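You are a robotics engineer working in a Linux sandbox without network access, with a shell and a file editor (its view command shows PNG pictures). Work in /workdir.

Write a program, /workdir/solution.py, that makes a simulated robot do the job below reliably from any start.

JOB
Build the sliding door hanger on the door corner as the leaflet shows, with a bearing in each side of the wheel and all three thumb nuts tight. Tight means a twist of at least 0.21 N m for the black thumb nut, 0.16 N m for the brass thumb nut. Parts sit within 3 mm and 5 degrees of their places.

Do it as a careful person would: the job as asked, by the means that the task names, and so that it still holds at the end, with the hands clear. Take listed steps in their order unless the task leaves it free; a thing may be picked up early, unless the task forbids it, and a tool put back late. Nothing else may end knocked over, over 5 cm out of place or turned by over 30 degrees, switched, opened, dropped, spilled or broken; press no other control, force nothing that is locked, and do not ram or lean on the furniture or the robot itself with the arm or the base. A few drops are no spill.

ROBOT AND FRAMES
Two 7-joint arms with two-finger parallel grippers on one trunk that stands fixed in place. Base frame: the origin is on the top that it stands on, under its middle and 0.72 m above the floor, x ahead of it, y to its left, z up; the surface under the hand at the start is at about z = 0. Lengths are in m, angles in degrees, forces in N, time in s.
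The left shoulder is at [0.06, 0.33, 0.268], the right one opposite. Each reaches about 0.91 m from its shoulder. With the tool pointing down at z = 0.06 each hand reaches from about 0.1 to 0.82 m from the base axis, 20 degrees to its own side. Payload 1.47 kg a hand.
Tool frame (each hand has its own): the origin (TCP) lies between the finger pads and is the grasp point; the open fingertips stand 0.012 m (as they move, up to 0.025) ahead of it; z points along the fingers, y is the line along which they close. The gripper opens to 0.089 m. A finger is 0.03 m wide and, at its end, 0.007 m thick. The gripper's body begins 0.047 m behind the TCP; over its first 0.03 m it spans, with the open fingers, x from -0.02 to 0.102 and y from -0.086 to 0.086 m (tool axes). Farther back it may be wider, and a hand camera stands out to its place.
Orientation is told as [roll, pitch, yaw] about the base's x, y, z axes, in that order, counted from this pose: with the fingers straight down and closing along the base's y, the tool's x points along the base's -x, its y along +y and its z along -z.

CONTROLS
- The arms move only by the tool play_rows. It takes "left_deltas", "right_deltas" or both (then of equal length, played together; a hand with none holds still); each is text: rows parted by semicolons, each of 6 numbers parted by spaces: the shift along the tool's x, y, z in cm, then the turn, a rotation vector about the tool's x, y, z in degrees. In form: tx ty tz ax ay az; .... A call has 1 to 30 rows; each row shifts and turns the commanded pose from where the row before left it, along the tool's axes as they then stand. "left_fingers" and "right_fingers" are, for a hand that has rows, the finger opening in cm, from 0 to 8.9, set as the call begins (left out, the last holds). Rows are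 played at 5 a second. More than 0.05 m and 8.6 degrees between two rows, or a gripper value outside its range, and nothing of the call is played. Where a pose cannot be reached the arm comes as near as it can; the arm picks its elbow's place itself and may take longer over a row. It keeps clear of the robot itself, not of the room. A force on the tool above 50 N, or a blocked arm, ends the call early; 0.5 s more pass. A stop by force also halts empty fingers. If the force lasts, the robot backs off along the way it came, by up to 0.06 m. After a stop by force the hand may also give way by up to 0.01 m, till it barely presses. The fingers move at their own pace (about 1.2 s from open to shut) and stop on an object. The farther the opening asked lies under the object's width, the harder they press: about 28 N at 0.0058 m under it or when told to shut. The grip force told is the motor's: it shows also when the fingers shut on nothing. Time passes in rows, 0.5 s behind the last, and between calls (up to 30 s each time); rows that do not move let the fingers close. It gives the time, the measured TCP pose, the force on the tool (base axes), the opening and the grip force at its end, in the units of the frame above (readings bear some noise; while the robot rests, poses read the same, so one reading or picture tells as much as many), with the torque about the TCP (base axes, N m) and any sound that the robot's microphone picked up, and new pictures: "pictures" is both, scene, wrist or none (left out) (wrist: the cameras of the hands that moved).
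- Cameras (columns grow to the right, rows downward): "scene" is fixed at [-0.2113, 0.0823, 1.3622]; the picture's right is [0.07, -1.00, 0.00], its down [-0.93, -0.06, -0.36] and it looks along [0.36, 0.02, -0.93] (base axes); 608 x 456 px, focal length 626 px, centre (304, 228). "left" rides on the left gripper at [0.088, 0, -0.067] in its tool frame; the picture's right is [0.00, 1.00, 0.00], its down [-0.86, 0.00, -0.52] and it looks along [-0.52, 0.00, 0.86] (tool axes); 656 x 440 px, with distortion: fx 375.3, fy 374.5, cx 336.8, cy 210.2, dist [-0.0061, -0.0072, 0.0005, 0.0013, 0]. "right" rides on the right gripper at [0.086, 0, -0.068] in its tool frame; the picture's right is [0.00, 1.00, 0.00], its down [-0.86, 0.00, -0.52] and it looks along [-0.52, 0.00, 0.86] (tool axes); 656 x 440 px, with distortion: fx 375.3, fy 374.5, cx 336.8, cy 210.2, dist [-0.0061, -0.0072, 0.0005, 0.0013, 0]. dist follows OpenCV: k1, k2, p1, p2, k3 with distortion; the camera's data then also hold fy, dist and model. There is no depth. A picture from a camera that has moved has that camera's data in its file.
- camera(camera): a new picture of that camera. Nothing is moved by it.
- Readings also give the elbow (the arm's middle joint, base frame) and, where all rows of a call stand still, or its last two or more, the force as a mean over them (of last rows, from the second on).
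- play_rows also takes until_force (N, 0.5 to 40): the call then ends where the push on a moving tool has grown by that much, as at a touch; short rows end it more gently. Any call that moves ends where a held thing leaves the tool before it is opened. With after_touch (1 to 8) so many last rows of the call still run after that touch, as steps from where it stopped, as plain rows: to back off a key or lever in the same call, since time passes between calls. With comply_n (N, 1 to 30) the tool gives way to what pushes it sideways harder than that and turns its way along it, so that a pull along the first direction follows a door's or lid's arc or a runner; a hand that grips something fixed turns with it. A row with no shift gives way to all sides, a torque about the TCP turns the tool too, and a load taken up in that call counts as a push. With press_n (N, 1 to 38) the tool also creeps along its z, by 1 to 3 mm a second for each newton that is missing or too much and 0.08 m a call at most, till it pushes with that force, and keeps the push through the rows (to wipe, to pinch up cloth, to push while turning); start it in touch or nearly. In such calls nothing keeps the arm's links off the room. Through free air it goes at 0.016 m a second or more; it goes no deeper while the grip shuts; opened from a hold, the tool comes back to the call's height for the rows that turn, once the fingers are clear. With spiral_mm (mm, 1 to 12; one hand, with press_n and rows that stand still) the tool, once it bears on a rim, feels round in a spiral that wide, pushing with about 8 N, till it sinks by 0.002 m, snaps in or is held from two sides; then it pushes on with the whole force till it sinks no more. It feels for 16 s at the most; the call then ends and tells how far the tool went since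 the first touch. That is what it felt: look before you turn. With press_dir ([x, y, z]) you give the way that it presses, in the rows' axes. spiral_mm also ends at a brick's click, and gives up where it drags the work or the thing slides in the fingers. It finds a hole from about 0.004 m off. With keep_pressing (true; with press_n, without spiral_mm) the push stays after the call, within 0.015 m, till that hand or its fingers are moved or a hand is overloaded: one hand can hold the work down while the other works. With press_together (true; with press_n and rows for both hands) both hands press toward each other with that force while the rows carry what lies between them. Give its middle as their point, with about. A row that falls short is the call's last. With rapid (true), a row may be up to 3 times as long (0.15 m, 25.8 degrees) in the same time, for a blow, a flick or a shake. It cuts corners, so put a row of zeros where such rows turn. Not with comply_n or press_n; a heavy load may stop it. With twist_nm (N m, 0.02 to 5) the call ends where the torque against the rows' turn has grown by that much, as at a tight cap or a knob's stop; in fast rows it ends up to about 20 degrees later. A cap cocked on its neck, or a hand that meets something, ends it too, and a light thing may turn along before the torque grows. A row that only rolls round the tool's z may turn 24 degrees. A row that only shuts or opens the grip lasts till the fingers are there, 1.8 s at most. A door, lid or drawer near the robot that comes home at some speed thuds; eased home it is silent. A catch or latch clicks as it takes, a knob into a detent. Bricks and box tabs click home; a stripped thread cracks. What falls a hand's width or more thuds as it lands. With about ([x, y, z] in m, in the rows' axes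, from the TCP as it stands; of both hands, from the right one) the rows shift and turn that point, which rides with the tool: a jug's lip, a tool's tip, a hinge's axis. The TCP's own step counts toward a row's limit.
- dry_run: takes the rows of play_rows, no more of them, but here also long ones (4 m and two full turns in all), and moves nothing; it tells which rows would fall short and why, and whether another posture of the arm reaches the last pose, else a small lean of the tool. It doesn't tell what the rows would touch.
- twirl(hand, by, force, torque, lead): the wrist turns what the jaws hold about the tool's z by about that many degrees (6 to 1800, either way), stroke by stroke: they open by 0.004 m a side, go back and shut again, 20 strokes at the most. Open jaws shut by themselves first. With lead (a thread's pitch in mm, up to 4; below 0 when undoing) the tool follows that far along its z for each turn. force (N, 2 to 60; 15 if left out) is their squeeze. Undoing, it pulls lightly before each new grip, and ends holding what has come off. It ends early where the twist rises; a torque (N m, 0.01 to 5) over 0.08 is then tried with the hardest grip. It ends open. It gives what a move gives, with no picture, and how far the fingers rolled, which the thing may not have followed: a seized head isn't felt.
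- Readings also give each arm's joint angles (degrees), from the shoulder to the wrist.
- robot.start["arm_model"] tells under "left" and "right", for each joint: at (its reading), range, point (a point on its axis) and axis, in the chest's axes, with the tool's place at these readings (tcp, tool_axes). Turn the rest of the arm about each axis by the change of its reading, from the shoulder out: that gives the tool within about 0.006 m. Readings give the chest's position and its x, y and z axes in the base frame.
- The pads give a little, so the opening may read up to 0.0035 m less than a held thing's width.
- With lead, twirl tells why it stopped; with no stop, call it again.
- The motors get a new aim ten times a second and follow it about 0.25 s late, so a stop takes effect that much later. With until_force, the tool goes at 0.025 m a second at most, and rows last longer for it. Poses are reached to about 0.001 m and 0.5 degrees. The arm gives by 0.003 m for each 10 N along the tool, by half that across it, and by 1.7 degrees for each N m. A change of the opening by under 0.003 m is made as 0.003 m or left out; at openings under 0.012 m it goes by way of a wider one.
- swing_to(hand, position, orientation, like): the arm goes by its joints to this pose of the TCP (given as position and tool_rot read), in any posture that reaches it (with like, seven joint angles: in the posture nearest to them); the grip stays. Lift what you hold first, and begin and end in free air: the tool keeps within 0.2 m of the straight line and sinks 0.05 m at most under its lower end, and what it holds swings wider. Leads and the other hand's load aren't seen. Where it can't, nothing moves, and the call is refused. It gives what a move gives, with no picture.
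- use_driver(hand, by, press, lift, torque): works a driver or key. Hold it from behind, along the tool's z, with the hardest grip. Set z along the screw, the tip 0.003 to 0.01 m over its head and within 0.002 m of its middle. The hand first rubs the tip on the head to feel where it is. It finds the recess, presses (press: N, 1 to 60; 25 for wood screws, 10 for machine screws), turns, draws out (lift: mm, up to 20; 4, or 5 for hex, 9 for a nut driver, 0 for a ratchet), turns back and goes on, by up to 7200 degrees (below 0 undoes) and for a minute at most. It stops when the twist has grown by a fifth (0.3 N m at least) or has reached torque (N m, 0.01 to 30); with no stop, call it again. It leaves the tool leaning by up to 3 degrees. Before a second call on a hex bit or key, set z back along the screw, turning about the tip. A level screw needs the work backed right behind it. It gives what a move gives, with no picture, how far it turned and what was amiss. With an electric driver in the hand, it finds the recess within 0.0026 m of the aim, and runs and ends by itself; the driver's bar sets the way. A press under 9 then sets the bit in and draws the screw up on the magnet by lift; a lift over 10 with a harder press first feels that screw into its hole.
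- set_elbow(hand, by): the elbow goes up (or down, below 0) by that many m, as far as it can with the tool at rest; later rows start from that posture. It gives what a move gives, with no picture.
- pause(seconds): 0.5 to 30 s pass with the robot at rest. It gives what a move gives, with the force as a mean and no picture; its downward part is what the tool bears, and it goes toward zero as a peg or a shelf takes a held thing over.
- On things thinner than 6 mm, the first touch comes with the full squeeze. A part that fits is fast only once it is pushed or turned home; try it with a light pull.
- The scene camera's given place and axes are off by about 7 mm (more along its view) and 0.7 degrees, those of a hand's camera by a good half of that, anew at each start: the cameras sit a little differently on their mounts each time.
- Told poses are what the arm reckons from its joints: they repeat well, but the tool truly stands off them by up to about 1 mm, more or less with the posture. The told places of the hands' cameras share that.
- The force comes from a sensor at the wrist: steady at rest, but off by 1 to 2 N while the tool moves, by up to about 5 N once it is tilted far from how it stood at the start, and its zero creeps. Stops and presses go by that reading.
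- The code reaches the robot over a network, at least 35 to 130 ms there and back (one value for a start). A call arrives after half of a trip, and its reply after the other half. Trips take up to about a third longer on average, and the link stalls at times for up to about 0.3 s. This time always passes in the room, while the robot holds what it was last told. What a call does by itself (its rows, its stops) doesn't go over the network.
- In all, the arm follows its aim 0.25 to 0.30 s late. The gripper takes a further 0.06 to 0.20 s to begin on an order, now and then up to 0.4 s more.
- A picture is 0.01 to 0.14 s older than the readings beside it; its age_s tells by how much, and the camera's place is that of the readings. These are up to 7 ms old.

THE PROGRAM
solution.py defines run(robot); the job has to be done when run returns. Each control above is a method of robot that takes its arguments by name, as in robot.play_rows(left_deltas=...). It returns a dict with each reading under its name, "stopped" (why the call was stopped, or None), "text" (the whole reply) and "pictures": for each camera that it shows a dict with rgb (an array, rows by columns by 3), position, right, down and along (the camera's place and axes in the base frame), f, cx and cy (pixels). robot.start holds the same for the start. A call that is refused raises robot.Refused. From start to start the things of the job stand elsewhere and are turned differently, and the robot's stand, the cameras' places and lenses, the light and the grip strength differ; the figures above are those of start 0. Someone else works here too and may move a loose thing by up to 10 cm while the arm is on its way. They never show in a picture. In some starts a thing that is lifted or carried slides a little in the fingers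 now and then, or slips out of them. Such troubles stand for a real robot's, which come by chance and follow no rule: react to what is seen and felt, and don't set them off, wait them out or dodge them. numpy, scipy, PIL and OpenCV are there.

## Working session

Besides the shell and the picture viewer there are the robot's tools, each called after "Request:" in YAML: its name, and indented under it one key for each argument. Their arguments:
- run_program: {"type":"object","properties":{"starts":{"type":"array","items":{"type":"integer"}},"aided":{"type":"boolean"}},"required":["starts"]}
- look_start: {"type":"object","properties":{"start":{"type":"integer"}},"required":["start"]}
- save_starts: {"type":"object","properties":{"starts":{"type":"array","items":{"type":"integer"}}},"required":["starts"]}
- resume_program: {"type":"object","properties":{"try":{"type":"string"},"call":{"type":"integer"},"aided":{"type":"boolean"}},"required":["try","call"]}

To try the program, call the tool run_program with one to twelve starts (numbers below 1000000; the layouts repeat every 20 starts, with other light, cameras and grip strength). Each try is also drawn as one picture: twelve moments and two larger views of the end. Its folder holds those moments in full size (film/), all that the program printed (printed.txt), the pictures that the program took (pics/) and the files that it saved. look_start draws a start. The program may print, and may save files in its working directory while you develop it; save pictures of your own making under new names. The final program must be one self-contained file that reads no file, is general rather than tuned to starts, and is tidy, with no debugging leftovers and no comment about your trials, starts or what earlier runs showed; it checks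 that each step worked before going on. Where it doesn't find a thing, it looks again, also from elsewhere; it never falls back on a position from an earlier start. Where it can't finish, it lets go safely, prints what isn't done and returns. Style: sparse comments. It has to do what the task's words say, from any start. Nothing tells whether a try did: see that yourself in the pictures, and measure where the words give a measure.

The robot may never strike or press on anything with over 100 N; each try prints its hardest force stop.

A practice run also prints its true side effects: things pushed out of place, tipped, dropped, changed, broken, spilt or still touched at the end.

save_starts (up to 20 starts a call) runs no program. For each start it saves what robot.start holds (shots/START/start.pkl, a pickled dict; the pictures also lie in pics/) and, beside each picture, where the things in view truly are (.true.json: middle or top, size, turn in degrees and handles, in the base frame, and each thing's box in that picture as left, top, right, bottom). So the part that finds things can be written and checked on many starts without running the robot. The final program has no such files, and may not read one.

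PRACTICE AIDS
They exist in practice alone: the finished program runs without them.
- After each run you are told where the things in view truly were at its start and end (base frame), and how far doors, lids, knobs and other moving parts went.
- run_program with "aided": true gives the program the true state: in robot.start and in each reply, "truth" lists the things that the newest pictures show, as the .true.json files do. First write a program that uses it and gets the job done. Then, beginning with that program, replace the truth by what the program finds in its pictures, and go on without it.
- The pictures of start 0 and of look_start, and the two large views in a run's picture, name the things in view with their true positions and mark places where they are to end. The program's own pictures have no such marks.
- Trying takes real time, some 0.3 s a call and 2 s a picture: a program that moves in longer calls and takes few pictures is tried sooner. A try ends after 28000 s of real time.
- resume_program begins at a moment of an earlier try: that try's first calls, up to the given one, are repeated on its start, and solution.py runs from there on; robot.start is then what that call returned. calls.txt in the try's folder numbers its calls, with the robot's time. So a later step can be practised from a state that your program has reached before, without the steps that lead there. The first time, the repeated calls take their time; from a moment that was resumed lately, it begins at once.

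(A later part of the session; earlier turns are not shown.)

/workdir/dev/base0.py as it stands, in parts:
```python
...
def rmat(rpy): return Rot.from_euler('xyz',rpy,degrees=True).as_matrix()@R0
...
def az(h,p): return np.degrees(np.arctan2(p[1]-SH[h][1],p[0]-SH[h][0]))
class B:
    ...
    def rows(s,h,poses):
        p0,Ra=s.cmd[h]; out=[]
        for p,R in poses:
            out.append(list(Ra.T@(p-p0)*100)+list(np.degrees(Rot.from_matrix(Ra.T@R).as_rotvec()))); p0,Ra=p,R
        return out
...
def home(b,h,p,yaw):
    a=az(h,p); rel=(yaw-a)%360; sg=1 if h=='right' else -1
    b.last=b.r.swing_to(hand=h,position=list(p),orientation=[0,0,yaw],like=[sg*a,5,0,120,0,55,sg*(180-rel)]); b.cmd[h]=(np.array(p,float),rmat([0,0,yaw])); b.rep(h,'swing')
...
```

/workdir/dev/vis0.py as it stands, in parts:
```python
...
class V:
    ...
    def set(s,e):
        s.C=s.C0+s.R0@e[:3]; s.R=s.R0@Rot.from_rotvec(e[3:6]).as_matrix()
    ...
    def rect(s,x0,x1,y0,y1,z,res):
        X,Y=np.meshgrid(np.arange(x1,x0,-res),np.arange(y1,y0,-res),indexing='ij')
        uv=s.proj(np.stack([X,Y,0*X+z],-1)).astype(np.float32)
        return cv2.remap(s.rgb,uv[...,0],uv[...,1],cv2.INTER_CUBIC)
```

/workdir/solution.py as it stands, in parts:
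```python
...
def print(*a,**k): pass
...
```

```bash
cd /workdir; cp solution.py dev/survey_collect.py; cat dev/base0.py > solution.py; cat >> solution.py <<'E'
def run(robot):
    b=B(robot); log=open('log.txt','w')
    home(b,'left',(0.32,0.46,0.25),180+az('left',(0.32,0.46))-360); home(b,'right',(0.32,-0.46,0.25),180+az('right',(0.32,-0.46)))
    def dry(h,xy,z,rel,lean=0):
        p0,Ra=b.cmd[h]; a=az(h,xy); y0=180+az(h,p0); y1=rel+a
        d=np.array([np.cos(np.radians(a)),np.sin(np.radians(a)),0]); ax=np.cross(d,[0,0,1])
        L=lambda t:Rot.from_rotvec(ax*np.radians(lean*t)).as_matrix()
        p1=np.r_[xy,0.14]
        poses=[(p0+(p1-p0)*t,L(t)@rmat([0,0,y0+(y1-y0)*t])) for t in (0.25,0.5,0.75,1)]+[(np.r_[xy,z],L(1)@rmat([0,0,y1]))]
        r=robot.dry_run(**{h+'_deltas':';'.join(' '.join('%.4f'%v for v in r) for r in b.rows(h,poses))})
        t=r['text']; log.write('%s %s rel %d lean %d: %s\n'%(h,xy,rel,lean,t.replace('\n',' ')[:420])); log.flush()
    for xy in ((0.13,-0.406),(0.168,-0.375),(0.099,-0.22),(0.048,-0.166),(0.154,0.349),(0.136,0.463),(0.049,0.103),(0.102,0.029)):
        for h in ('right','left'):
            for rel in (45,90,135,180,225,270,315): dry(h,xy,0.027,rel)
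E
```

```text
(no output)
```

Request:
run_program:
  starts: [0]
  aided: true

```text
start 0: the program ran to its end; ended at 11 s after 114 calls; force stops 0; side effects: none; picture: runs/012_start0/film.png
truly, at the start (base frame, m): axle bolt middle [0.165, -0.184, 0.03], turned -15.0 degrees; ball bearing middle [0.442, -0.113, 0.004], turned 141.0 degrees; ball bearing middle [0.102, 0.029, 0.004], turned 156.0 degrees; grooved wheel middle [0.212, -0.007, 0.011], turned -65.0 degrees; steel spacer middle [0.443, -0.228, 0.005], turned -43.0 degrees; hanger strap middle [0.238, 0.22, 0.021], turned -87.0 degrees; black washer middle [0.357, 0.483, 0.024], turned -83.0 degrees; black washer middle [0.364, 0.424, 0.024], turned -83.0 degrees; brass washer middle [0.372, 0.364, 0.024], turned -83.0 degrees; black thumb nut middle [0.565, 0.332, 0.006], turned -42.0 degrees; black thumb nut middle [0.543, 0.123, 0.006], turned 76.0 degrees; brass thumb nut middle [0.417, 0.397, 0.018], turned -73.0 degrees; leaflet middle [0.677, 0.063, 0.133], turned -90.0 degrees; washer board middle [0.404, 0.429, 0.014], turned -83.0 degrees; tape measure middle [0.73, 0.6, 0.033], turned -101.0 degrees
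truly, at the end (base frame, m): axle bolt middle [0.165, -0.184, 0.03], turned -15.0 degrees; ball bearing middle [0.442, -0.113, 0.004], turned 141.0 degrees; ball bearing middle [0.102, 0.029, 0.004], turned 156.0 degrees; grooved wheel middle [0.212, -0.007, 0.011], turned -65.0 degrees; steel spacer middle [0.443, -0.228, 0.005], turned -43.0 degrees; hanger strap middle [0.238, 0.22, 0.021], turned -87.0 degrees; black washer middle [0.357, 0.483, 0.024], turned -83.0 degrees; black washer middle [0.364, 0.424, 0.024], turned -83.0 degrees; brass washer middle [0.372, 0.364, 0.024], turned -83.0 degrees; black thumb nut middle [0.565, 0.332, 0.006], turned -42.0 degrees; black thumb nut middle [0.543, 0.123, 0.006], turned 76.0 degrees; brass thumb nut middle [0.417, 0.397, 0.018], turned -73.0 degrees; washer board middle [0.404, 0.429, 0.014], turned -83.0 degrees; strap rest middle [0.238, 0.22, 0.009], turned -87.0 degrees
swing left cmd [0.32 0.46 0.25] err mm [-0.2  0.   0.2] [0.1, 0.0, -153.6] j [-26.7, -37.1, 0.0, 145.8, 0.1, 71.3, -0.3] F [-0.1, -0.1, 0.3] T [0.03, -0.02, 0.0] 0.0887 0.2 t 3.8
swing right cmd [ 0.32 -0.46  0.25] err mm [ 0.1 -0.2  0.1] [-0.1, 0.0, 153.3] j [-27.0, -37.0, 0.3, 145.7, 0.2, 71.3, -0.1] F [0.0, -0.2, -0.2] T [0.02, 0.0, 0.01] 0.0887 0.0 t 7.3
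```

```bash
cd /workdir; d=$(ls -d runs/* | tail -1); head -3 $d/log.txt; sed -e 's/Nothing was moved\.//; s/would fall short//; s/every row is in reach.*/OK/' $d/log.txt | cut -c1-210 | awk 'NR>0' | head -120
```

```text
right (0.13, -0.406) rel 45 lean 0: right hand would fall short: row 4, 5 (row 4: the arm would meet the robot's body; short by 0.039 m and 26.0 degrees; no clear posture reaches the last pose from here)
right (0.13, -0.406) rel 90 lean 0: right hand would fall short: row 4, 5 (row 4: the arm would meet the robot's body; short by 0.05 m and 24.0 degrees; no clear posture reaches the last pose from here)
right (0.13, -0.406) rel 135 lean 0: right hand would fall short: row 4, 5 (row 4: the arm would meet the robot's body; short by 0.018 m and 5.0 degrees; no clear posture reaches the last pose from here)
right (0.13, -0.406) rel 45 lean 0: right hand : row 4, 5 (row 4: the arm would meet the robot's body; short by 0.039 m and 26.0 degrees; no clear posture reaches the last pose from here)
right (0.13, -0.406) rel 90 lean 0: right hand : row 4, 5 (row 4: the arm would meet the robot's body; short by 0.05 m and 24.0 degrees; no clear posture reaches the last pose from here)
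right (0.13, -0.406) rel 135 lean 0: right hand : row 4, 5 (row 4: the arm would meet the robot's body; short by 0.018 m and 5.0 degrees; no clear posture reaches the last pose from here)
right (0.13, -0.406) rel 180 lean 0: right hand : row 4, 5 (row 4: the arm would meet the robot's body; short by 0.033 m and 3.0 degrees; no clear posture reaches the last pose from here; it does with the tool 
right (0.13, -0.406) rel 225 lean 0: right hand : row 4, 5 (row 4: the arm would meet the robot's body; short by 0.033 m and 3.0 degrees; no clear posture reaches the last pose from here)
right (0.13, -0.406) rel 270 lean 0: right hand : row 4, 5 (row 4: the arm would meet the robot's body; short by 0.045 m and 14.0 degrees; no clear posture reaches the last pose from here)
right (0.13, -0.406) rel 315 lean 0: right hand : row 4, 5 (row 4: the arm would meet the robot's body; short by 0.057 m and 28.0 degrees; no clear posture reaches the last pose from here)
left (0.13, -0.406) rel 45 lean 0: left hand : row 3, 4, 5 (row 3: the arm would meet the other arm; short by 0.069 m and 19.0 degrees; no clear posture reaches the last pose from here)
left (0.13, -0.406) rel 90 lean 0: left hand : row 3, 4, 5 (row 3: the arm would meet the other arm; short by 0.065 m and 14.0 degrees; no clear posture reaches the last pose from here)
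left (0.13, -0.406) rel 135 lean 0: left hand : row 4, 5 (row 4: the arm would meet the other arm; short by 0.225 m and 39.0 degrees; no clear posture reaches the last pose from here)
left (0.13, -0.406) rel 180 lean 0: left hand : row 3, 4, 5 (row 3: the arm would meet the other arm; short by 0.038 m and 5.0 degrees; no clear posture reaches the last pose from here)
left (0.13, -0.406) rel 225 lean 0: left hand : row 3, 4, 5 (row 3: the arm would meet the other arm; short by 0.024 m and 2.0 degrees; no clear posture reaches the last pose from here)
left (0.13, -0.406) rel 270 lean 0: left hand : row 3, 4, 5 (row 3: the arm would meet the other arm; short by 0.007 m and 0.0 degrees; no clear posture reaches the last pose from here)
left (0.13, -0.406) rel 315 lean 0: left hand : row 3, 4, 5 (row 3: the arm would meet the other arm; short by 0.01 m and 0.0 degrees; no clear posture reaches the last pose from here)
right (0.168, -0.375) rel 45 lean 0: right hand : row 5 (row 5: the arm would meet the robot's body; short by 0.114 m and 2.0 degrees; no clear posture reaches the last pose from here)
right (0.168, -0.375) rel 90 lean 0: right hand : row 4, 5 (row 4: the arm would meet the robot's body; short by 0.033 m and 14.0 degrees; no clear posture reaches the last pose from here)
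right (0.168, -0.375) rel 135 lean 0: right hand : row 4, 5 (row 4: the arm would meet the robot's body; short by 0.009 m and 2.0 degrees; no clear posture reaches the last pose from here)
right (0.168, -0.375) rel 180 lean 0: right hand : row 4, 5 (row 4: the arm would meet the robot's body; short by 0.009 m and 0.0 degrees; no clear posture reaches the last pose from here; it does with the tool
right (0.168, -0.375) rel 225 lean 0: right hand : row 4, 5 (row 4: the arm would meet the robot's body; short by 0.009 m and 2.0 degrees; no clear posture reaches the last pose from here)
right (0.168, -0.375) rel 270 lean 0: right hand : row 4, 5 (row 4: the arm would meet the robot's body; short by 0.035 m and 16.0 degrees; no clear posture reaches the last pose from here)
right (0.168, -0.375) rel 315 lean 0: right hand : row 4, 5 (row 4: the arm would meet the robot's body; short by 0.01 m and 7.0 degrees; no clear posture reaches the last pose from here)
left (0.168, -0.375) rel 45 lean 0: left hand : row 3, 4, 5 (row 3: the arm would meet the other arm; short by 0.027 m and 8.0 degrees; no clear posture reaches the last pose from here)
left (0.168, -0.375) rel 90 lean 0: left hand : row 3, 4, 5 (row 3: the arm would meet the other arm; short by 0.019 m and 4.0 degrees; no clear posture reaches the last pose from here)
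left (0.168, -0.375) rel 135 lean 0: left hand : row 4, 5 (row 4: the arm would meet the other arm; short by 0.163 m and 29.0 degrees; no clear posture reaches the last pose from here)
left (0.168, -0.375) rel 180 lean 0: left hand : row 4, 5 (row 4: the arm would meet the other arm; short by 0.206 m and 26.0 degrees; no clear posture reaches the last pose from here)
left (0.168, -0.375) rel 225 lean 0: left hand : row 4, 5 (row 4: the arm would meet the other arm; short by 0.153 m and 11.0 degrees; no clear posture reaches the last pose from here; it does with the tool tur
left (0.168, -0.375) rel 270 lean 0: left hand : row 4, 5 (row 4: the arm would meet the other arm; short by 0.173 m and 4.0 degrees; no clear posture reaches the last pose from here; it does with the tool turn
left (0.168, -0.375) rel 315 lean 0: left hand : row 4, 5 (row 4: the arm would meet the other arm; short by 0.171 m and 5.0 degrees; no clear posture reaches the last pose from here)
right (0.099, -0.22) rel 45 lean 0: right hand : row 3, 4, 5 (row 3: the arm would meet the robot's body; short by 0.054 m and 6.0 degrees; no clear posture reaches the last pose from here; it does with the too
right (0.099, -0.22) rel 90 lean 0: right hand : row 3, 4, 5 (row 3: the arm would meet the robot's body; short by 0.033 m and 1.0 degrees; no clear posture reaches the last pose from here)
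right (0.099, -0.22) rel 135 lean 0: right hand : row 3, 4, 5 (row 3: the arm would meet the robot's body; short by 0.046 m and 7.0 degrees; no clear posture reaches the last pose from here)
right (0.099, -0.22) rel 180 lean 0: right hand : row 3, 4, 5 (row 3: the arm would meet the robot's body; short by 0.048 m and 13.0 degrees; no clear posture reaches the last pose from here; it does with the t
right (0.099, -0.22) rel 225 lean 0: right hand : row 3, 4, 5 (row 3: the arm would meet the robot's body; short by 0.043 m and 18.0 degrees; no clear posture reaches the last pose from here; it does with the t
right (0.099, -0.22) rel 270 lean 0: right hand : row 3, 4, 5 (row 3: the arm would meet the robot's body; short by 0.079 m and 43.0 degrees; no clear posture reaches the last pose from here)
right (0.099, -0.22) rel 315 lean 0: right hand : row 2, 3, 4, 5 (row 2: the arm would meet the robot's body; short by 0.004 m and 3.0 degrees; no clear posture reaches the last pose from here)
left (0.099, -0.22) rel 45 lean 0: left hand : row 4, 5 (row 4: the arm would meet the other arm; short by 0.09 m and 31.0 degrees; no clear posture reaches the last pose from here)
left (0.099, -0.22) rel 90 lean 0: left hand : row 4, 5 (row 4: the arm would meet the other arm; short by 0.072 m and 20.0 degrees; no clear posture reaches the last pose from here)
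left (0.099, -0.22) rel 135 lean 0: left hand : row 4, 5 (row 4: the arm would meet the other arm; short by 0.128 m and 28.0 degrees; no clear posture reaches the last pose from here; it does with the tool turn
left (0.099, -0.22) rel 180 lean 0: left hand : row 4, 5 (row 4: the arm would meet the other arm; short by 0.089 m and 14.0 degrees; no clear posture reaches the last pose from here; it does with the tool turn
left (0.099, -0.22) rel 225 lean 0: left hand : row 4, 5 (row 4: the arm would meet the other arm; short by 0.082 m and 7.0 degrees; no clear posture reaches the last pose from here)
left (0.099, -0.22) rel 270 lean 0: left hand : row 4, 5 (row 4: the arm would meet the robot's body; short by 0.078 m and 2.0 degrees; no clear posture reaches the last pose from here)
left (0.099, -0.22) rel 315 lean 0: left hand : row 4, 5 (row 4: the arm would meet the other arm; short by 0.081 m and 2.0 degrees; no clear posture reaches the last pose from here; it does with the tool turne
right (0.048, -0.166) rel 45 lean 0: right hand : row 2, 3, 4, 5 (row 2: the arm would meet the robot's body; short by 0.009 m and 0.0 degrees; another posture of the arm reaches the last pose)
right (0.048, -0.166) rel 90 lean 0: right hand : row 3, 4, 5 (row 3: the arm would meet the robot's body; short by 0.104 m and 8.0 degrees; another posture of the arm reaches the last pose)
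right (0.048, -0.166) rel 135 lean 0: right hand : row 3, 4, 5 (row 3: the arm would meet the robot's body; short by 0.1 m and 19.0 degrees; another posture of the arm reaches the last pose)
right (0.048, -0.166) rel 180 lean 0: right hand : row 3, 4, 5 (row 3: the arm would meet the robot's body; short by 0.104 m and 31.0 degrees; another posture of the arm reaches the last pose)
right (0.048, -0.166) rel 225 lean 0: right hand : row 3, 4, 5 (row 3: the arm would meet the robot's body; short by 0.096 m and 38.0 degrees; another posture of the arm reaches the last pose)
right (0.048, -0.166) rel 270 lean 0: right hand : row 2, 3, 4, 5 (row 2: the arm would meet the robot's body; short by 0.022 m and 12.0 degrees; another posture of the arm reaches the last pose)
right (0.048, -0.166) rel 315 lean 0: right hand : row 2, 3, 4, 5 (row 2: the arm would meet the robot's body; short by 0.046 m and 28.0 degrees; another posture of the arm reaches the last pose)
left (0.048, -0.166) rel 45 lean 0: left hand : row 4, 5 (row 4: the arm would meet the other arm; short by 0.022 m and 8.0 degrees; no clear posture reaches the last pose from here; it does with the tool turne
left (0.048, -0.166) rel 90 lean 0: left hand : row 4, 5 (row 4: the arm would meet the other arm; short by 0.022 m and 7.0 degrees; no clear posture reaches the last pose from here; it does with the tool turne
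left (0.048, -0.166) rel 135 lean 0: left hand : row 4, 5 (row 4: the arm would meet the other arm; short by 0.022 m and 5.0 degrees; no clear posture reaches the last pose from here; it does with the tool turn
left (0.048, -0.166) rel 180 lean 0: left hand : row 4, 5 (row 4: the arm would meet the other arm; short by 0.073 m and 12.0 degrees; no clear posture reaches the last pose from here; it does with the tool tur
left (0.048, -0.166) rel 225 lean 0: left hand : row 4, 5 (row 4: the arm would meet the robot's body; short by 0.032 m and 3.0 degrees; no clear posture reaches the last pose from here; it does with the tool t
left (0.048, -0.166) rel 270 lean 0: left hand : row 4, 5 (row 4: the arm would meet the other arm; short by 0.039 m and 2.0 degrees; no clear posture reaches the last pose from here; it does with the tool turn
left (0.048, -0.166) rel 315 lean 0: left hand : row 4, 5 (row 4: the arm would meet the other arm; short by 0.028 m and 1.0 degrees; no clear posture reaches the last pose from here; it does with the tool turn
right (0.154, 0.349) rel 45 lean 0: right hand : row 4, 5 (row 4: the arm would meet the other arm; short by 0.167 m and 5.0 degrees; no clear posture reaches the last pose from here)
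right (0.154, 0.349) rel 90 lean 0: right hand : row 4, 5 (row 4: the arm would meet the other arm; short by 0.165 m and 4.0 degrees; no clear posture reaches the last pose from here)
right (0.154, 0.349) rel 135 lean 0: right hand : row 4, 5 (row 4: the arm would meet the other arm; short by 0.151 m and 12.0 degrees; no clear posture reaches the last pose from here)
right (0.154, 0.349) rel 180 lean 0: right hand : row 4, 5 (row 4: the arm would meet the other arm; short by 0.19 m and 25.0 degrees; no clear posture reaches the last pose from here)
right (0.154, 0.349) rel 225 lean 0: right hand : row 4, 5 (row 4: the arm would meet the other arm; short by 0.155 m and 29.0 degrees; no clear posture reaches the last pose from here)
right (0.154, 0.349) rel 270 lean 0: right hand : row 3, 4, 5 (row 3: the arm would meet the other arm; short by 0.019 m and 4.0 degrees; no clear posture reaches the last pose from here)
right (0.154, 0.349) rel 315 lean 0: right hand : row 4, 5 (row 4: the arm would meet the other arm; short by 0.209 m and 61.0 degrees; no clear posture reaches the last pose from here)
left (0.154, 0.349) rel 45 lean 0: left hand : row 4, 5 (row 4: the arm would meet the robot's body; short by 0.057 m and 37.0 degrees; no clear posture reaches the last pose from here)
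left (0.154, 0.349) rel 90 lean 0: left hand : row 4, 5 (row 4: the arm would meet the robot's body; short by 0.053 m and 25.0 degrees; no clear posture reaches the last pose from here)
left (0.154, 0.349) rel 135 lean 0: left hand : row 4, 5 (row 4: the arm would meet the robot's body; short by 0.034 m and 10.0 degrees; no clear posture reaches the last pose from here)
left (0.154, 0.349) rel 180 lean 0: left hand : row 4, 5 (row 4: the arm would meet the robot's body; short by 0.036 m and 2.0 degrees; no clear posture reaches the last pose from here; it does with the tool tu
left (0.154, 0.349) rel 225 lean 0: left hand : row 4, 5 (row 4: the arm would meet the robot's body; short by 0.032 m and 4.0 degrees; no clear posture reaches the last pose from here)
left (0.154, 0.349) rel 270 lean 0: left hand : row 4, 5 (row 4: the arm would meet the robot's body; short by 0.05 m and 16.0 degrees; no clear posture reaches the last pose from here)
left (0.154, 0.349) rel 315 lean 0: left hand : row 4, 5 (row 4: the arm would meet the robot's body; short by 0.056 m and 29.0 degrees; no clear posture reaches the last pose from here)
right (0.136, 0.463) rel 45 lean 0: right hand : row 3, 4, 5 (row 3: the arm would meet the other arm; short by 0.041 m and 1.0 degrees; no clear posture reaches the last pose from here)
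right (0.136, 0.463) rel 90 lean 0: right hand : row 3, 4, 5 (row 3: the arm would meet the other arm; short by 0.041 m and 1.0 degrees; no clear posture reaches the last pose from here)
right (0.136, 0.463) rel 135 lean 0: right hand : row 3, 4, 5 (row 3: the arm would meet the other arm; short by 0.018 m and 1.0 degrees; no clear posture reaches the last pose from here)
right (0.136, 0.463) rel 180 lean 0: right hand : row 3, 4, 5 (row 3: the arm would meet the other arm; short by 0.076 m and 9.0 degrees; no clear posture reaches the last pose from here)
right (0.136, 0.463) rel 225 lean 0: right hand : row 3, 4, 5 (row 3: the arm would meet the other arm; short by 0.044 m and 7.0 degrees; no clear posture reaches the last pose from here)
right (0.136, 0.463) rel 270 lean 0: right hand : row 3, 4, 5 (row 3: the arm would meet the other arm; short by 0.075 m and 16.0 degrees; no clear posture reaches the last pose from here)
right (0.136, 0.463) rel 315 lean 0: right hand : row 3, 4, 5 (row 3: the arm would meet the other arm; short by 0.106 m and 27.0 degrees; no clear posture reaches the last pose from here)
left (0.136, 0.463) rel 45 lean 0: left hand : row 5 (row 5: joint 2, 4 at its end (1 is at the shoulder); short by 0.053 m and 0.0 degrees; another posture of the arm reaches the last pose)
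left (0.136, 0.463) rel 90 lean 0: left hand : row 5 (row 5: the arm would meet the robot's body; short by 0.079 m and 0.0 degrees; no clear posture reaches the last pose from here; it does with the tool turned
left (0.136, 0.463) rel 135 lean 0: left hand : row 5 (row 5: joint 2, 4 at its end (1 is at the shoulder); short by 0.053 m and 0.0 degrees; another posture of the arm reaches the last pose)
left (0.136, 0.463) rel 180 lean 0: left hand : row 5 (row 5: joint 2, 4 at its end (1 is at the shoulder); short by 0.053 m and 0.0 degrees; another posture of the arm reaches the last pose)
left (0.136, 0.463) rel 225 lean 0: left hand : row 5 (row 5: joint 2, 4 at its end (1 is at the shoulder); short by 0.053 m and 0.0 degrees; another posture of the arm reaches the last pose)
left (0.136, 0.463) rel 270 lean 0: left hand : row 5 (row 5: the arm would meet the robot's body; short by 0.114 m and 1.0 degrees; no clear posture reaches the last pose from here; it does with the tool turne
left (0.136, 0.463) rel 315 lean 0: left hand : row 5 (row 5: joint 4, 7 at its end (1 is at the shoulder); short by 0.071 m and 0.0 degrees; another posture of the arm reaches the last pose)
right (0.049, 0.103) rel 45 lean 0: OK
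right (0.049, 0.103) rel 90 lean 0: OK
right (0.049, 0.103) rel 135 lean 0: OK
right (0.049, 0.103) rel 180 lean 0: OK
right (0.049, 0.103) rel 225 lean 0: OK
right (0.049, 0.103) rel 270 lean 0: OK
right (0.049, 0.103) rel 315 lean 0: right hand : row 4, 5 (row 4: the arm would meet the robot's body; short by 0.094 m and 38.0 degrees; no clear posture reaches the last pose from here; it does with the tool
left (0.049, 0.103) rel 45 lean 0: left hand : row 2, 3, 4, 5 (row 2: the arm would meet the robot's body; short by 0.033 m and 18.0 degrees; another posture of the arm reaches the last pose)
left (0.049, 0.103) rel 90 lean 0: OK
left (0.049, 0.103) rel 135 lean 0: OK
left (0.049, 0.103) rel 180 lean 0: OK
left (0.049, 0.103) rel 225 lean 0: OK
left (0.049, 0.103) rel 270 lean 0: left hand : row 5 (row 5: the arm would meet the robot's body; short by 0.081 m and 0.0 degrees; another posture of the arm reaches the last pose)
left (0.049, 0.103) rel 315 lean 0: left hand : row 3, 4, 5 (row 3: the arm would meet the robot's body; short by 0.112 m and 4.0 degrees; another posture of the arm reaches the last pose)
right (0.102, 0.029) rel 45 lean 0: right hand : row 5 (row 5: the arm would meet the robot's body; short by 0.033 m and 0.0 degrees; no clear posture reaches the last pose from here; it does with the tool turn
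right (0.102, 0.029) rel 90 lean 0: OK
right (0.102, 0.029) rel 135 lean 0: OK
right (0.102, 0.029) rel 180 lean 0: right hand : row 5 (row 5: the arm would meet the robot's body; short by 0.033 m and 0.0 degrees; no clear posture reaches the last pose from here; it does with the tool tur
right (0.102, 0.029) rel 225 lean 0: right hand : row 5 (row 5: the arm would meet the robot's body; short by 0.033 m and 0.0 degrees; no clear posture reaches the last pose from here; it does with the tool tur
right (0.102, 0.029) rel 270 lean 0: OK
right (0.102, 0.029) rel 315 lean 0: right hand : row 5 (row 5: the arm would meet the robot's body; short by 0.012 m and 0.0 degrees; no clear posture reaches the last pose from here; it does with the tool tur
left (0.102, 0.029) rel 45 lean 0: OK
left (0.102, 0.029) rel 90 lean 0: left hand : row 5 (row 5: the arm would meet the robot's body; short by 0.075 m and 0.0 degrees; no clear posture reaches the last pose from here; it does with the tool turned
left (0.102, 0.029) rel 135 lean 0: OK
left (0.102, 0.029) rel 180 lean 0: left hand : row 5 (row 5: the arm would meet the robot's body; short by 0.033 m and 0.0 degrees; no clear posture reaches the last pose from here; it does with the tool turne
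left (0.102, 0.029) rel 225 lean 0: OK
left (0.102, 0.029) rel 270 lean 0: OK
left (0.102, 0.029) rel 315 lean 0: OK
```

```bash
cd /workdir; d=$(ls -d runs/* | tail -1); grep "it does" $d/log.txt | sed -e 's/: .*it does/ ... /' | head -24; python - <<'E'
import pickle,numpy as np
for s in (0,9):
    r=pickle.load(open('shots/%d/start.pkl'%s,'rb'))
    m=r['arm_model']['right']
    print(type(m), m if s==0 else '')
    print(r['chest position'],r['chest axes'])
for s in range(20):
    r=pickle.load(open('shots/%d/start.pkl'%s,'rb')); m=r['arm_model']
    print(s,r['chest position'],r['right_position'],r['left_position'],r['right_tool_rot'],[np.round(m[h]['joints'][0]['point'],3).tolist() if 'joints' in m[h] else '' for h in ('left','right')])
E
```

```text
right (0.13, -0.406) rel 180 lean 0 ...  with the tool turned by [1.0, 30.0, 0.0] degrees about the base axes)
right (0.168, -0.375) rel 180 lean 0 ...  with the tool turned by [-6.0, 14.0, 0.0] degrees about the base axes)
left (0.168, -0.375) rel 225 lean 0 ...  with the tool turned by [-24.0, 18.0, 0.0] degrees about the base axes)
left (0.168, -0.375) rel 270 lean 0 ...  with the tool turned by [-24.0, 18.0, 0.0] degrees about the base axes)
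right (0.099, -0.22) rel 45 lean 0 ...  with the tool turned by [-14.0, -6.0, 0.0] degrees about the base axes)
right (0.099, -0.22) rel 180 lean 0 ...  with the tool turned by [-14.0, -6.0, 0.0] degrees about the base axes)
right (0.099, -0.22) rel 225 lean 0 ...  with the tool turned by [-14.0, -6.0, 0.0] degrees about the base axes)
left (0.099, -0.22) rel 135 lean 0 ...  with the tool turned by [-30.0, -2.0, 0.0] degrees about the base axes)
left (0.099, -0.22) rel 180 lean 0 ...  with the tool turned by [-30.0, -2.0, 0.0] degrees about the base axes)
left (0.099, -0.22) rel 315 lean 0 ...  with the tool turned by [-15.0, -1.0, 0.0] degrees about the base axes)
left (0.048, -0.166) rel 45 lean 0 ...  with the tool turned by [-10.0, 11.0, 0.0] degrees about the base axes)
left (0.048, -0.166) rel 90 lean 0 ...  with the tool turned by [-15.0, 0.0, 0.0] degrees about the base axes)
left (0.048, -0.166) rel 135 lean 0 ...  with the tool turned by [-10.0, 11.0, 0.0] degrees about the base axes)
left (0.048, -0.166) rel 180 lean 0 ...  with the tool turned by [-11.0, -10.0, 0.0] degrees about the base axes)
left (0.048, -0.166) rel 225 lean 0 ...  with the tool turned by [0.0, -15.0, 0.0] degrees about the base axes)
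left (0.048, -0.166) rel 270 lean 0 ...  with the tool turned by [0.0, -15.0, 0.0] degrees about the base axes)
left (0.048, -0.166) rel 315 lean 0 ...  with the tool turned by [0.0, -15.0, 0.0] degrees about the base axes)
left (0.154, 0.349) rel 180 lean 0 ...  with the tool turned by [-25.0, 17.0, 0.0] degrees about the base axes)
left (0.136, 0.463) rel 90 lean 0 ...  with the tool turned by [-14.0, -4.0, 0.0] degrees about the base axes)
left (0.136, 0.463) rel 270 lean 0 ...  with the tool turned by [-13.0, 7.0, 0.0] degrees about the base axes)
right (0.049, 0.103) rel 315 lean 0 ...  with the tool turned by [-10.0, -11.0, 0.0] degrees about the base axes)
right (0.102, 0.029) rel 45 lean 0 ...  with the tool turned by [-19.0, 24.0, 0.0] degrees about the base axes)
right (0.102, 0.029) rel 180 lean 0 ...  with the tool turned by [3.0, 30.0, 0.0] degrees about the base axes)
right (0.102, 0.029) rel 225 lean 0 ...  with the tool turned by [-19.0, 24.0, 0.0] degrees about the base axes)
<class 'dict'> {'at': [28.52, 6.02, 9.94, 94.72, -1.07, 79.35, -141.41], 'range': [[-175.0, 175.0], [-116.0, 118.0], [-175.0, 175.0], [-3.0, 181.0], [-175.0, 175.0], [-95.0, 178.0], [-175.0, 175.0]], 'point': [[0.06, -0.33, 0.0], [0.06, -0.33, 0.0], [0.087, -0.3153, 0.2914], [0.1279, -0.2828, 0.286], [0.403, -0.065, 0.2988], [0.403, -0.065, 0.2988], [0.4624, -0.0176, 0.2018]], 'axis': [[0.0, 0.0, 1.0], [-0.4774, 0.8787, 0.0], [0.0922, 0.0501, 0.9945], [-0.6211, 0.7835, 0.0181], [0.7681, 0.6131, -0.1849], [-0.6239, 0.7815, -0.0002], [0.0001, -0.0002, -1.0]], 'slides': [False, False, False, False, False, False, False], 'tcp': [0.4624, -0.0176, 0.052], 'tool_axes': [[-1.0, -0.0002, -0.0001], [-0.0002, 1.0, -0.0002], [0.0001, -0.0002, -1.0]]}
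[-0.0002, -0.0, 0.2679] [[1.0, 0.0, 0.0], [0.0, 1.0, 0.0], [0.0, 0.0, 1.0]]
<class 'dict'> 
[0.0001, 0.0, 0.2679] [[1.0, 0.0004, 0.0], [-0.0004, 1.0, 0.0], [0.0, 0.0, 1.0]]
0 [-0.0002, -0.0, 0.2679] [0.4624, -0.0177, 0.3199] [0.4488, 0.4872, 0.3583] [0.0, 0.0, 0.0] ['', '']
1 [-0.0001, 0.0001, 0.268] [0.4531, -0.0945, 0.2781] [0.3826, 0.3061, 0.2935] [0.0, 0.0, 0.0] ['', '']
2 [-0.0001, 0.0001, 0.2679] [0.4627, 0.0181, 0.2996] [0.0688, 0.7302, 0.3331] [0.1, -0.1, 0.1] ['', '']
3 [-0.0001, -0.0001, 0.2681] [0.3817, -0.0885, 0.3288] [0.3868, 0.2541, 0.2887] [0.0, 0.0, -0.1] ['', '']
4 [-0.0001, 0.0001, 0.2679] [0.3859, -0.0689, 0.2986] [0.3837, 0.258, 0.3111] [0.0, 0.0, -0.1] ['', '']
5 [-0.0, 0.0001, 0.268] [0.4195, -0.1956, 0.3066] [0.362, 0.1488, 0.3185] [0.0, -0.1, 0.0] ['', '']
6 [0.0001, -0.0, 0.268] [0.3578, -0.1601, 0.369] [0.4357, 0.1566, 0.3008] [0.1, -0.1, -0.1] ['', '']
7 [0.0, 0.0002, 0.2681] [0.4619, -0.0313, 0.3748] [0.3747, 0.2718, 0.3626] [0.1, -0.2, -0.1] ['', '']
8 [0.0001, 0.0001, 0.2681] [0.3808, -0.0885, 0.301] [0.3491, 0.1775, 0.3482] [0.1, 0.0, 0.0] ['', '']
9 [0.0001, 0.0, 0.2679] [0.3845, -0.2574, 0.3451] [0.3809, 0.0895, 0.293] [0.0, 0.0, 0.0] ['', '']
10 [0.0001, 0.0, 0.2682] [0.4085, -0.218, 0.3266] [0.4195, 0.1955, 0.3112] [0.0, 0.0, 0.0] ['', '']
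11 [0.0, 0.0001, 0.268] [0.442, -0.1371, 0.2717] [0.3353, 0.203, 0.3586] [0.0, 0.0, 0.1] ['', '']
12 [0.0001, 0.0, 0.268] [0.4566, -0.0756, 0.2746] [0.3493, 0.1767, 0.3371] [0.0, 0.0, 0.1] ['', '']
13 [-0.0001, 0.0, 0.2677] [0.4321, -0.1665, 0.3037] [0.3667, 0.1363, 0.3591] [0.0, 0.0, 0.0] ['', '']
14 [-0.0001, -0.0, 0.2679] [0.3879, -0.0521, 0.3469] [0.4972, 0.3942, 0.2979] [-0.1, 0.0, 0.1] ['', '']
15 [0.0, 0.0001, 0.2679] [0.3635, -0.1457, 0.3137] [0.4759, 0.1205, 0.2799] [0.0, 0.1, 0.0] ['', '']
16 [0.0, 0.0, 0.268] [0.3441, -0.1865, 0.359] [0.3589, 0.1582, 0.3532] [0.0, 0.0, 0.0] ['', '']
17 [0.0001, -0.0, 0.2679] [0.3914, -0.2471, 0.3022] [0.3794, 0.0966, 0.3697] [0.0, -0.1, 0.0] ['', '']
18 [-0.0, 0.0, 0.2682] [0.3411, -0.1927, 0.3532] [0.383, 0.0796, 0.3262] [0.0, 0.0, 0.0] ['', '']
19 [0.0, 0.0, 0.2679] [0.3812, -0.0892, 0.3338] [0.4245, 0.1856, 0.2753] [0.0, 0.0, 0.0] ['', '']
```

```bash
cd /workdir; cat > tmp/m5.py <<'E'
import sys; sys.path.insert(0,'dev')
from vis0 import *
np.set_printoptions(precision=2,suppress=True,linewidth=200)
for s in (100,103):
  for h in ('right','left'):
    o=[]
    for f in sorted(glob.glob('data/%d/s*%s.pkl'%(s,h))):
        v=V(f,h); Rt=rmat(v.state[h+'_tool_rot'])
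        o.append(np.r_[Rt.T@(v.C0-v.state[h+'_position'])*1e3,np.degrees(Rot.from_matrix(Rt.T@v.R0).as_euler('zxy'))])
    o=np.array(o); print(s,h,o.mean(0)); print((o-o.mean(0)).T)
print(repr(v.p['position'].tolist()),v.p['right'].tolist())
E
python tmp/m5.py
```

```text
100 right [ 86.57  -0.04 -67.08  89.98  -0.02 -31.13]
[[ 0.42  0.16 -0.28 -0.46  0.2  -0.34  0.05  0.31 -0.07]
 [-0.02  0.23  0.23 -0.31 -0.45 -0.33  0.42 -0.22  0.45]
 [-0.32  0.08 -0.22 -0.07  0.28 -0.07  0.23 -0.07  0.18]
 [-0.02  0.05  0.07  0.04 -0.03 -0.02  0.01 -0.08 -0.02]
 [-0.    0.03  0.04  0.06  0.   -0.05 -0.   -0.06 -0.01]
 [ 0.02 -0.01  0.03 -0.06  0.    0.01 -0.03  0.04  0.  ]]
100 left [ 86.62  -0.13 -67.55  89.99  -0.01 -31.14]
[[-0.54 -0.18  0.6   0.13  0.43  0.   -0.45 -0.36  0.36]
 [ 0.05 -0.43 -0.02  0.92  0.33 -0.55 -0.35  0.51 -0.47]
 [-0.11 -0.26  0.05  0.04  0.35 -0.05 -0.01 -0.01 -0.01]
 [-0.01  0.04  0.05  0.06  0.01 -0.02 -0.07 -0.02 -0.02]
 [ 0.06  0.02  0.01  0.05 -0.07 -0.03 -0.02 -0.02  0.01]
 [-0.05  0.06 -0.02 -0.01 -0.07  0.05  0.06 -0.01 -0.  ]]
103 right [ 86.51   0.06 -66.97  89.95  -0.04 -31.14]
[[ 0.74  0.48 -0.62 -0.16  0.57 -0.71 -0.34  0.44 -0.4 ]
 [-0.23  0.76  0.06 -0.69 -0.81 -0.41  0.69  0.25  0.39]
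 [-0.04  0.06 -0.03  0.06  0.07 -0.23 -0.23 -0.03  0.37]
 [ 0.02  0.03 -0.05 -0.01  0.08 -0.02 -0.04 -0.03  0.01]
 [ 0.05  0.08  0.02  0.06 -0.14 -0.01 -0.01 -0.02 -0.04]
 [ 0.03  0.01 -0.05 -0.   -0.08  0.04  0.05  0.01 -0.02]]
103 left [ 86.62  -0.03 -67.48  89.96  -0.05 -31.14]
[[-0.66  0.49  0.63 -0.35  0.02  0.51 -0.11 -0.85  0.32]
 [-0.51 -0.52  0.68  0.73  0.74 -0.31 -0.78  0.32 -0.34]
 [-0.12 -0.17  0.08 -0.21  0.08  0.08  0.33 -0.02 -0.07]
 [ 0.01  0.03  0.05  0.02  0.01 -0.03 -0.04 -0.03 -0.01]
 [-0.02  0.02  0.01  0.03 -0.01 -0.05 -0.02  0.05 -0.01]
 [-0.03  0.04 -0.02  0.01 -0.04  0.01 -0.03  0.    0.05]]
[0.5573, 0.0801, 0.378] [-0.0005, -1.0, -0.0013]
```

```bash
cd /workdir; cat > tmp/m5.py <<'E'
import sys; sys.path.insert(0,'dev')
from vis0 import *
np.set_printoptions(precision=2,suppress=True,linewidth=200)
for s in (100,103,107):
  for h in ('right','left'):
    A=[];b=[]
    for f in sorted(glob.glob('data/%d/s*%s.pkl'%(s,h))):
        v=V(f,h); Rt=rmat(v.state[h+'_tool_rot'])
        A.append(np.c_[Rt[:,:2],np.eye(3)]); b.append((v.C0-v.state[h+'_position']-Rt@[0.0866,0,-0.0672])*1e3)
    A=np.vstack(A); b=np.concatenate(b); x=np.linalg.lstsq(A,b,rcond=None)[0]
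    print(s,h,x); print((b-A@x).reshape(-1,3).T)
for s in (100,103,107):
    r=pickle.load(open('shots/%d/start.pkl'%(s-100),'rb'))
    for h in ('right','left'):
        Rt=rmat(r[h+'_tool_rot']); print(s,h,(r['pictures'][h]['position']-np.array(r[h+'_position'])-Rt@[0.0866,0,-0.0672])*1e3)
E
python tmp/m5.py
```

```text
100 right [-0.02 -0.08 -0.14 -0.37 -0.12]
[[-0.24 -0.04 -0.01  0.11 -0.09 -0.19  0.12  0.28  0.06]
 [ 0.21  0.12 -0.01 -0.18 -0.02  0.05 -0.09  0.05 -0.13]
 [ 0.32 -0.08  0.22  0.07 -0.28  0.08 -0.23  0.07 -0.18]]
100 left [-0.   -0.07  0.22  0.56  0.35]
[[ 0.02 -0.14 -0.02  0.02  0.   -0.26  0.15  0.06  0.17]
 [-0.09 -0.04  0.04  0.29 -0.07  0.05 -0.08 -0.07 -0.02]
 [ 0.11  0.26 -0.05 -0.04 -0.35  0.05  0.    0.    0.01]]
103 right [-0.04 -0.01 -0.5  -0.55 -0.23]
[[-0.05 -0.05 -0.06  0.02 -0.1   0.06  0.01  0.14  0.03]
 [ 0.1  -0.19  0.15  0.08 -0.13 -0.16 -0.14  0.2   0.1 ]
 [ 0.03 -0.07  0.03 -0.07 -0.07  0.23  0.23  0.03 -0.37]]
103 left [-0.05  0.01  0.68  0.32  0.28]
[[ 0.07  0.07  0.21 -0.13  0.01 -0.14  0.13  0.06 -0.28]
 [-0.03 -0.06  0.03  0.18 -0.14  0.1  -0.19  0.06  0.06]
 [ 0.12  0.17 -0.08  0.22 -0.08 -0.08 -0.34  0.02  0.07]]
107 right [-0.04 -0.08  0.56  0.26 -0.23]
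[[-0.2  -0.04  0.11  0.04 -0.12  0.08  0.13  0.03 -0.02]
 [ 0.08 -0.23  0.18 -0.16  0.01 -0.34  0.29  0.21 -0.04]
 [-0.02  0.03 -0.22 -0.02 -0.17 -0.02 -0.02  0.08  0.33]]
107 left [ 0.02 -0.09 -0.73 -0.25  0.27]
[[-0.1  -0.03 -0.05 -0.08  0.07  0.14  0.05 -0.01 -0.  ]
 [ 0.01  0.05 -0.06  0.03 -0.08  0.1   0.08 -0.04 -0.08]
 [-0.02  0.18  0.08 -0.21  0.08  0.08  0.08 -0.07 -0.22]]
100 right [-0.2  0.3  0.1]
100 left [-1.2  0.  -0.8]
103 right [-0.3  -0.25 -0.1 ]
103 left [0.52 0.1  0.25]
107 right [-0.57  0.77 -0.1 ]
107 left [ 0.4 -0.8  0.2]
```

```bash
cd /workdir; cat > tmp/m6.py <<'E'
import sys; sys.path.insert(0,'dev')
from vis0 import *
L=[('007_start0/b1_pre','ball bearing',0.008),('007_start0/b2_pre','ball bearing',0.008),('007_start0/wheel_pre','grooved wheel',0.022),('008_start0/sp_pre','steel spacer',0.010),('007_start0/bolt_pre','axle bolt',0.0064),
('008_start0/bw_pre','brass washer',0.025),('008_start0/bw_pre','brass thumb nut',0.024),('008_start0/w1_pre','black washer',0.025),('008_start0/n1_pre','black thumb nut',0.012),('008_start0/strap_pre','hanger strap',0.023)]
ims=[]
for f,n,z in L:
    r=pickle.load(open('runs/%s.pkl'%f,'rb')); h=list(r['pictures'])[0]; v=V('runs/%s.pkl'%f,h)
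    if h=='right': v.set(np.r_[-2.3e-3,-5e-3,6.6e-3,np.radians([0.12,0.10,-0.35])])
    c=min((np.array(t['centre']) for t in v.truth if t['name']==n),key=lambda c:np.linalg.norm(c[:2]-v.state[h+'_position'][:2]))
    s=0.04 if n in('grooved wheel','hanger strap') else 0.02
    im=v.rect(c[0]-s,c[0]+s,c[1]-s,c[1]+s,z,s/190)[:380,:380].copy()
    if 'black' in n or 'wheel' in n or 'strap' in n: im=(255*(im/255.)**0.5).astype(np.uint8)
    ims.append(im)
cv2.imwrite('tmp/a.png',np.vstack([np.hstack(ims[:5]),np.hstack(ims[5:])])[...,::-1])
E
python tmp/m6.py
```

```text
(no output)
```

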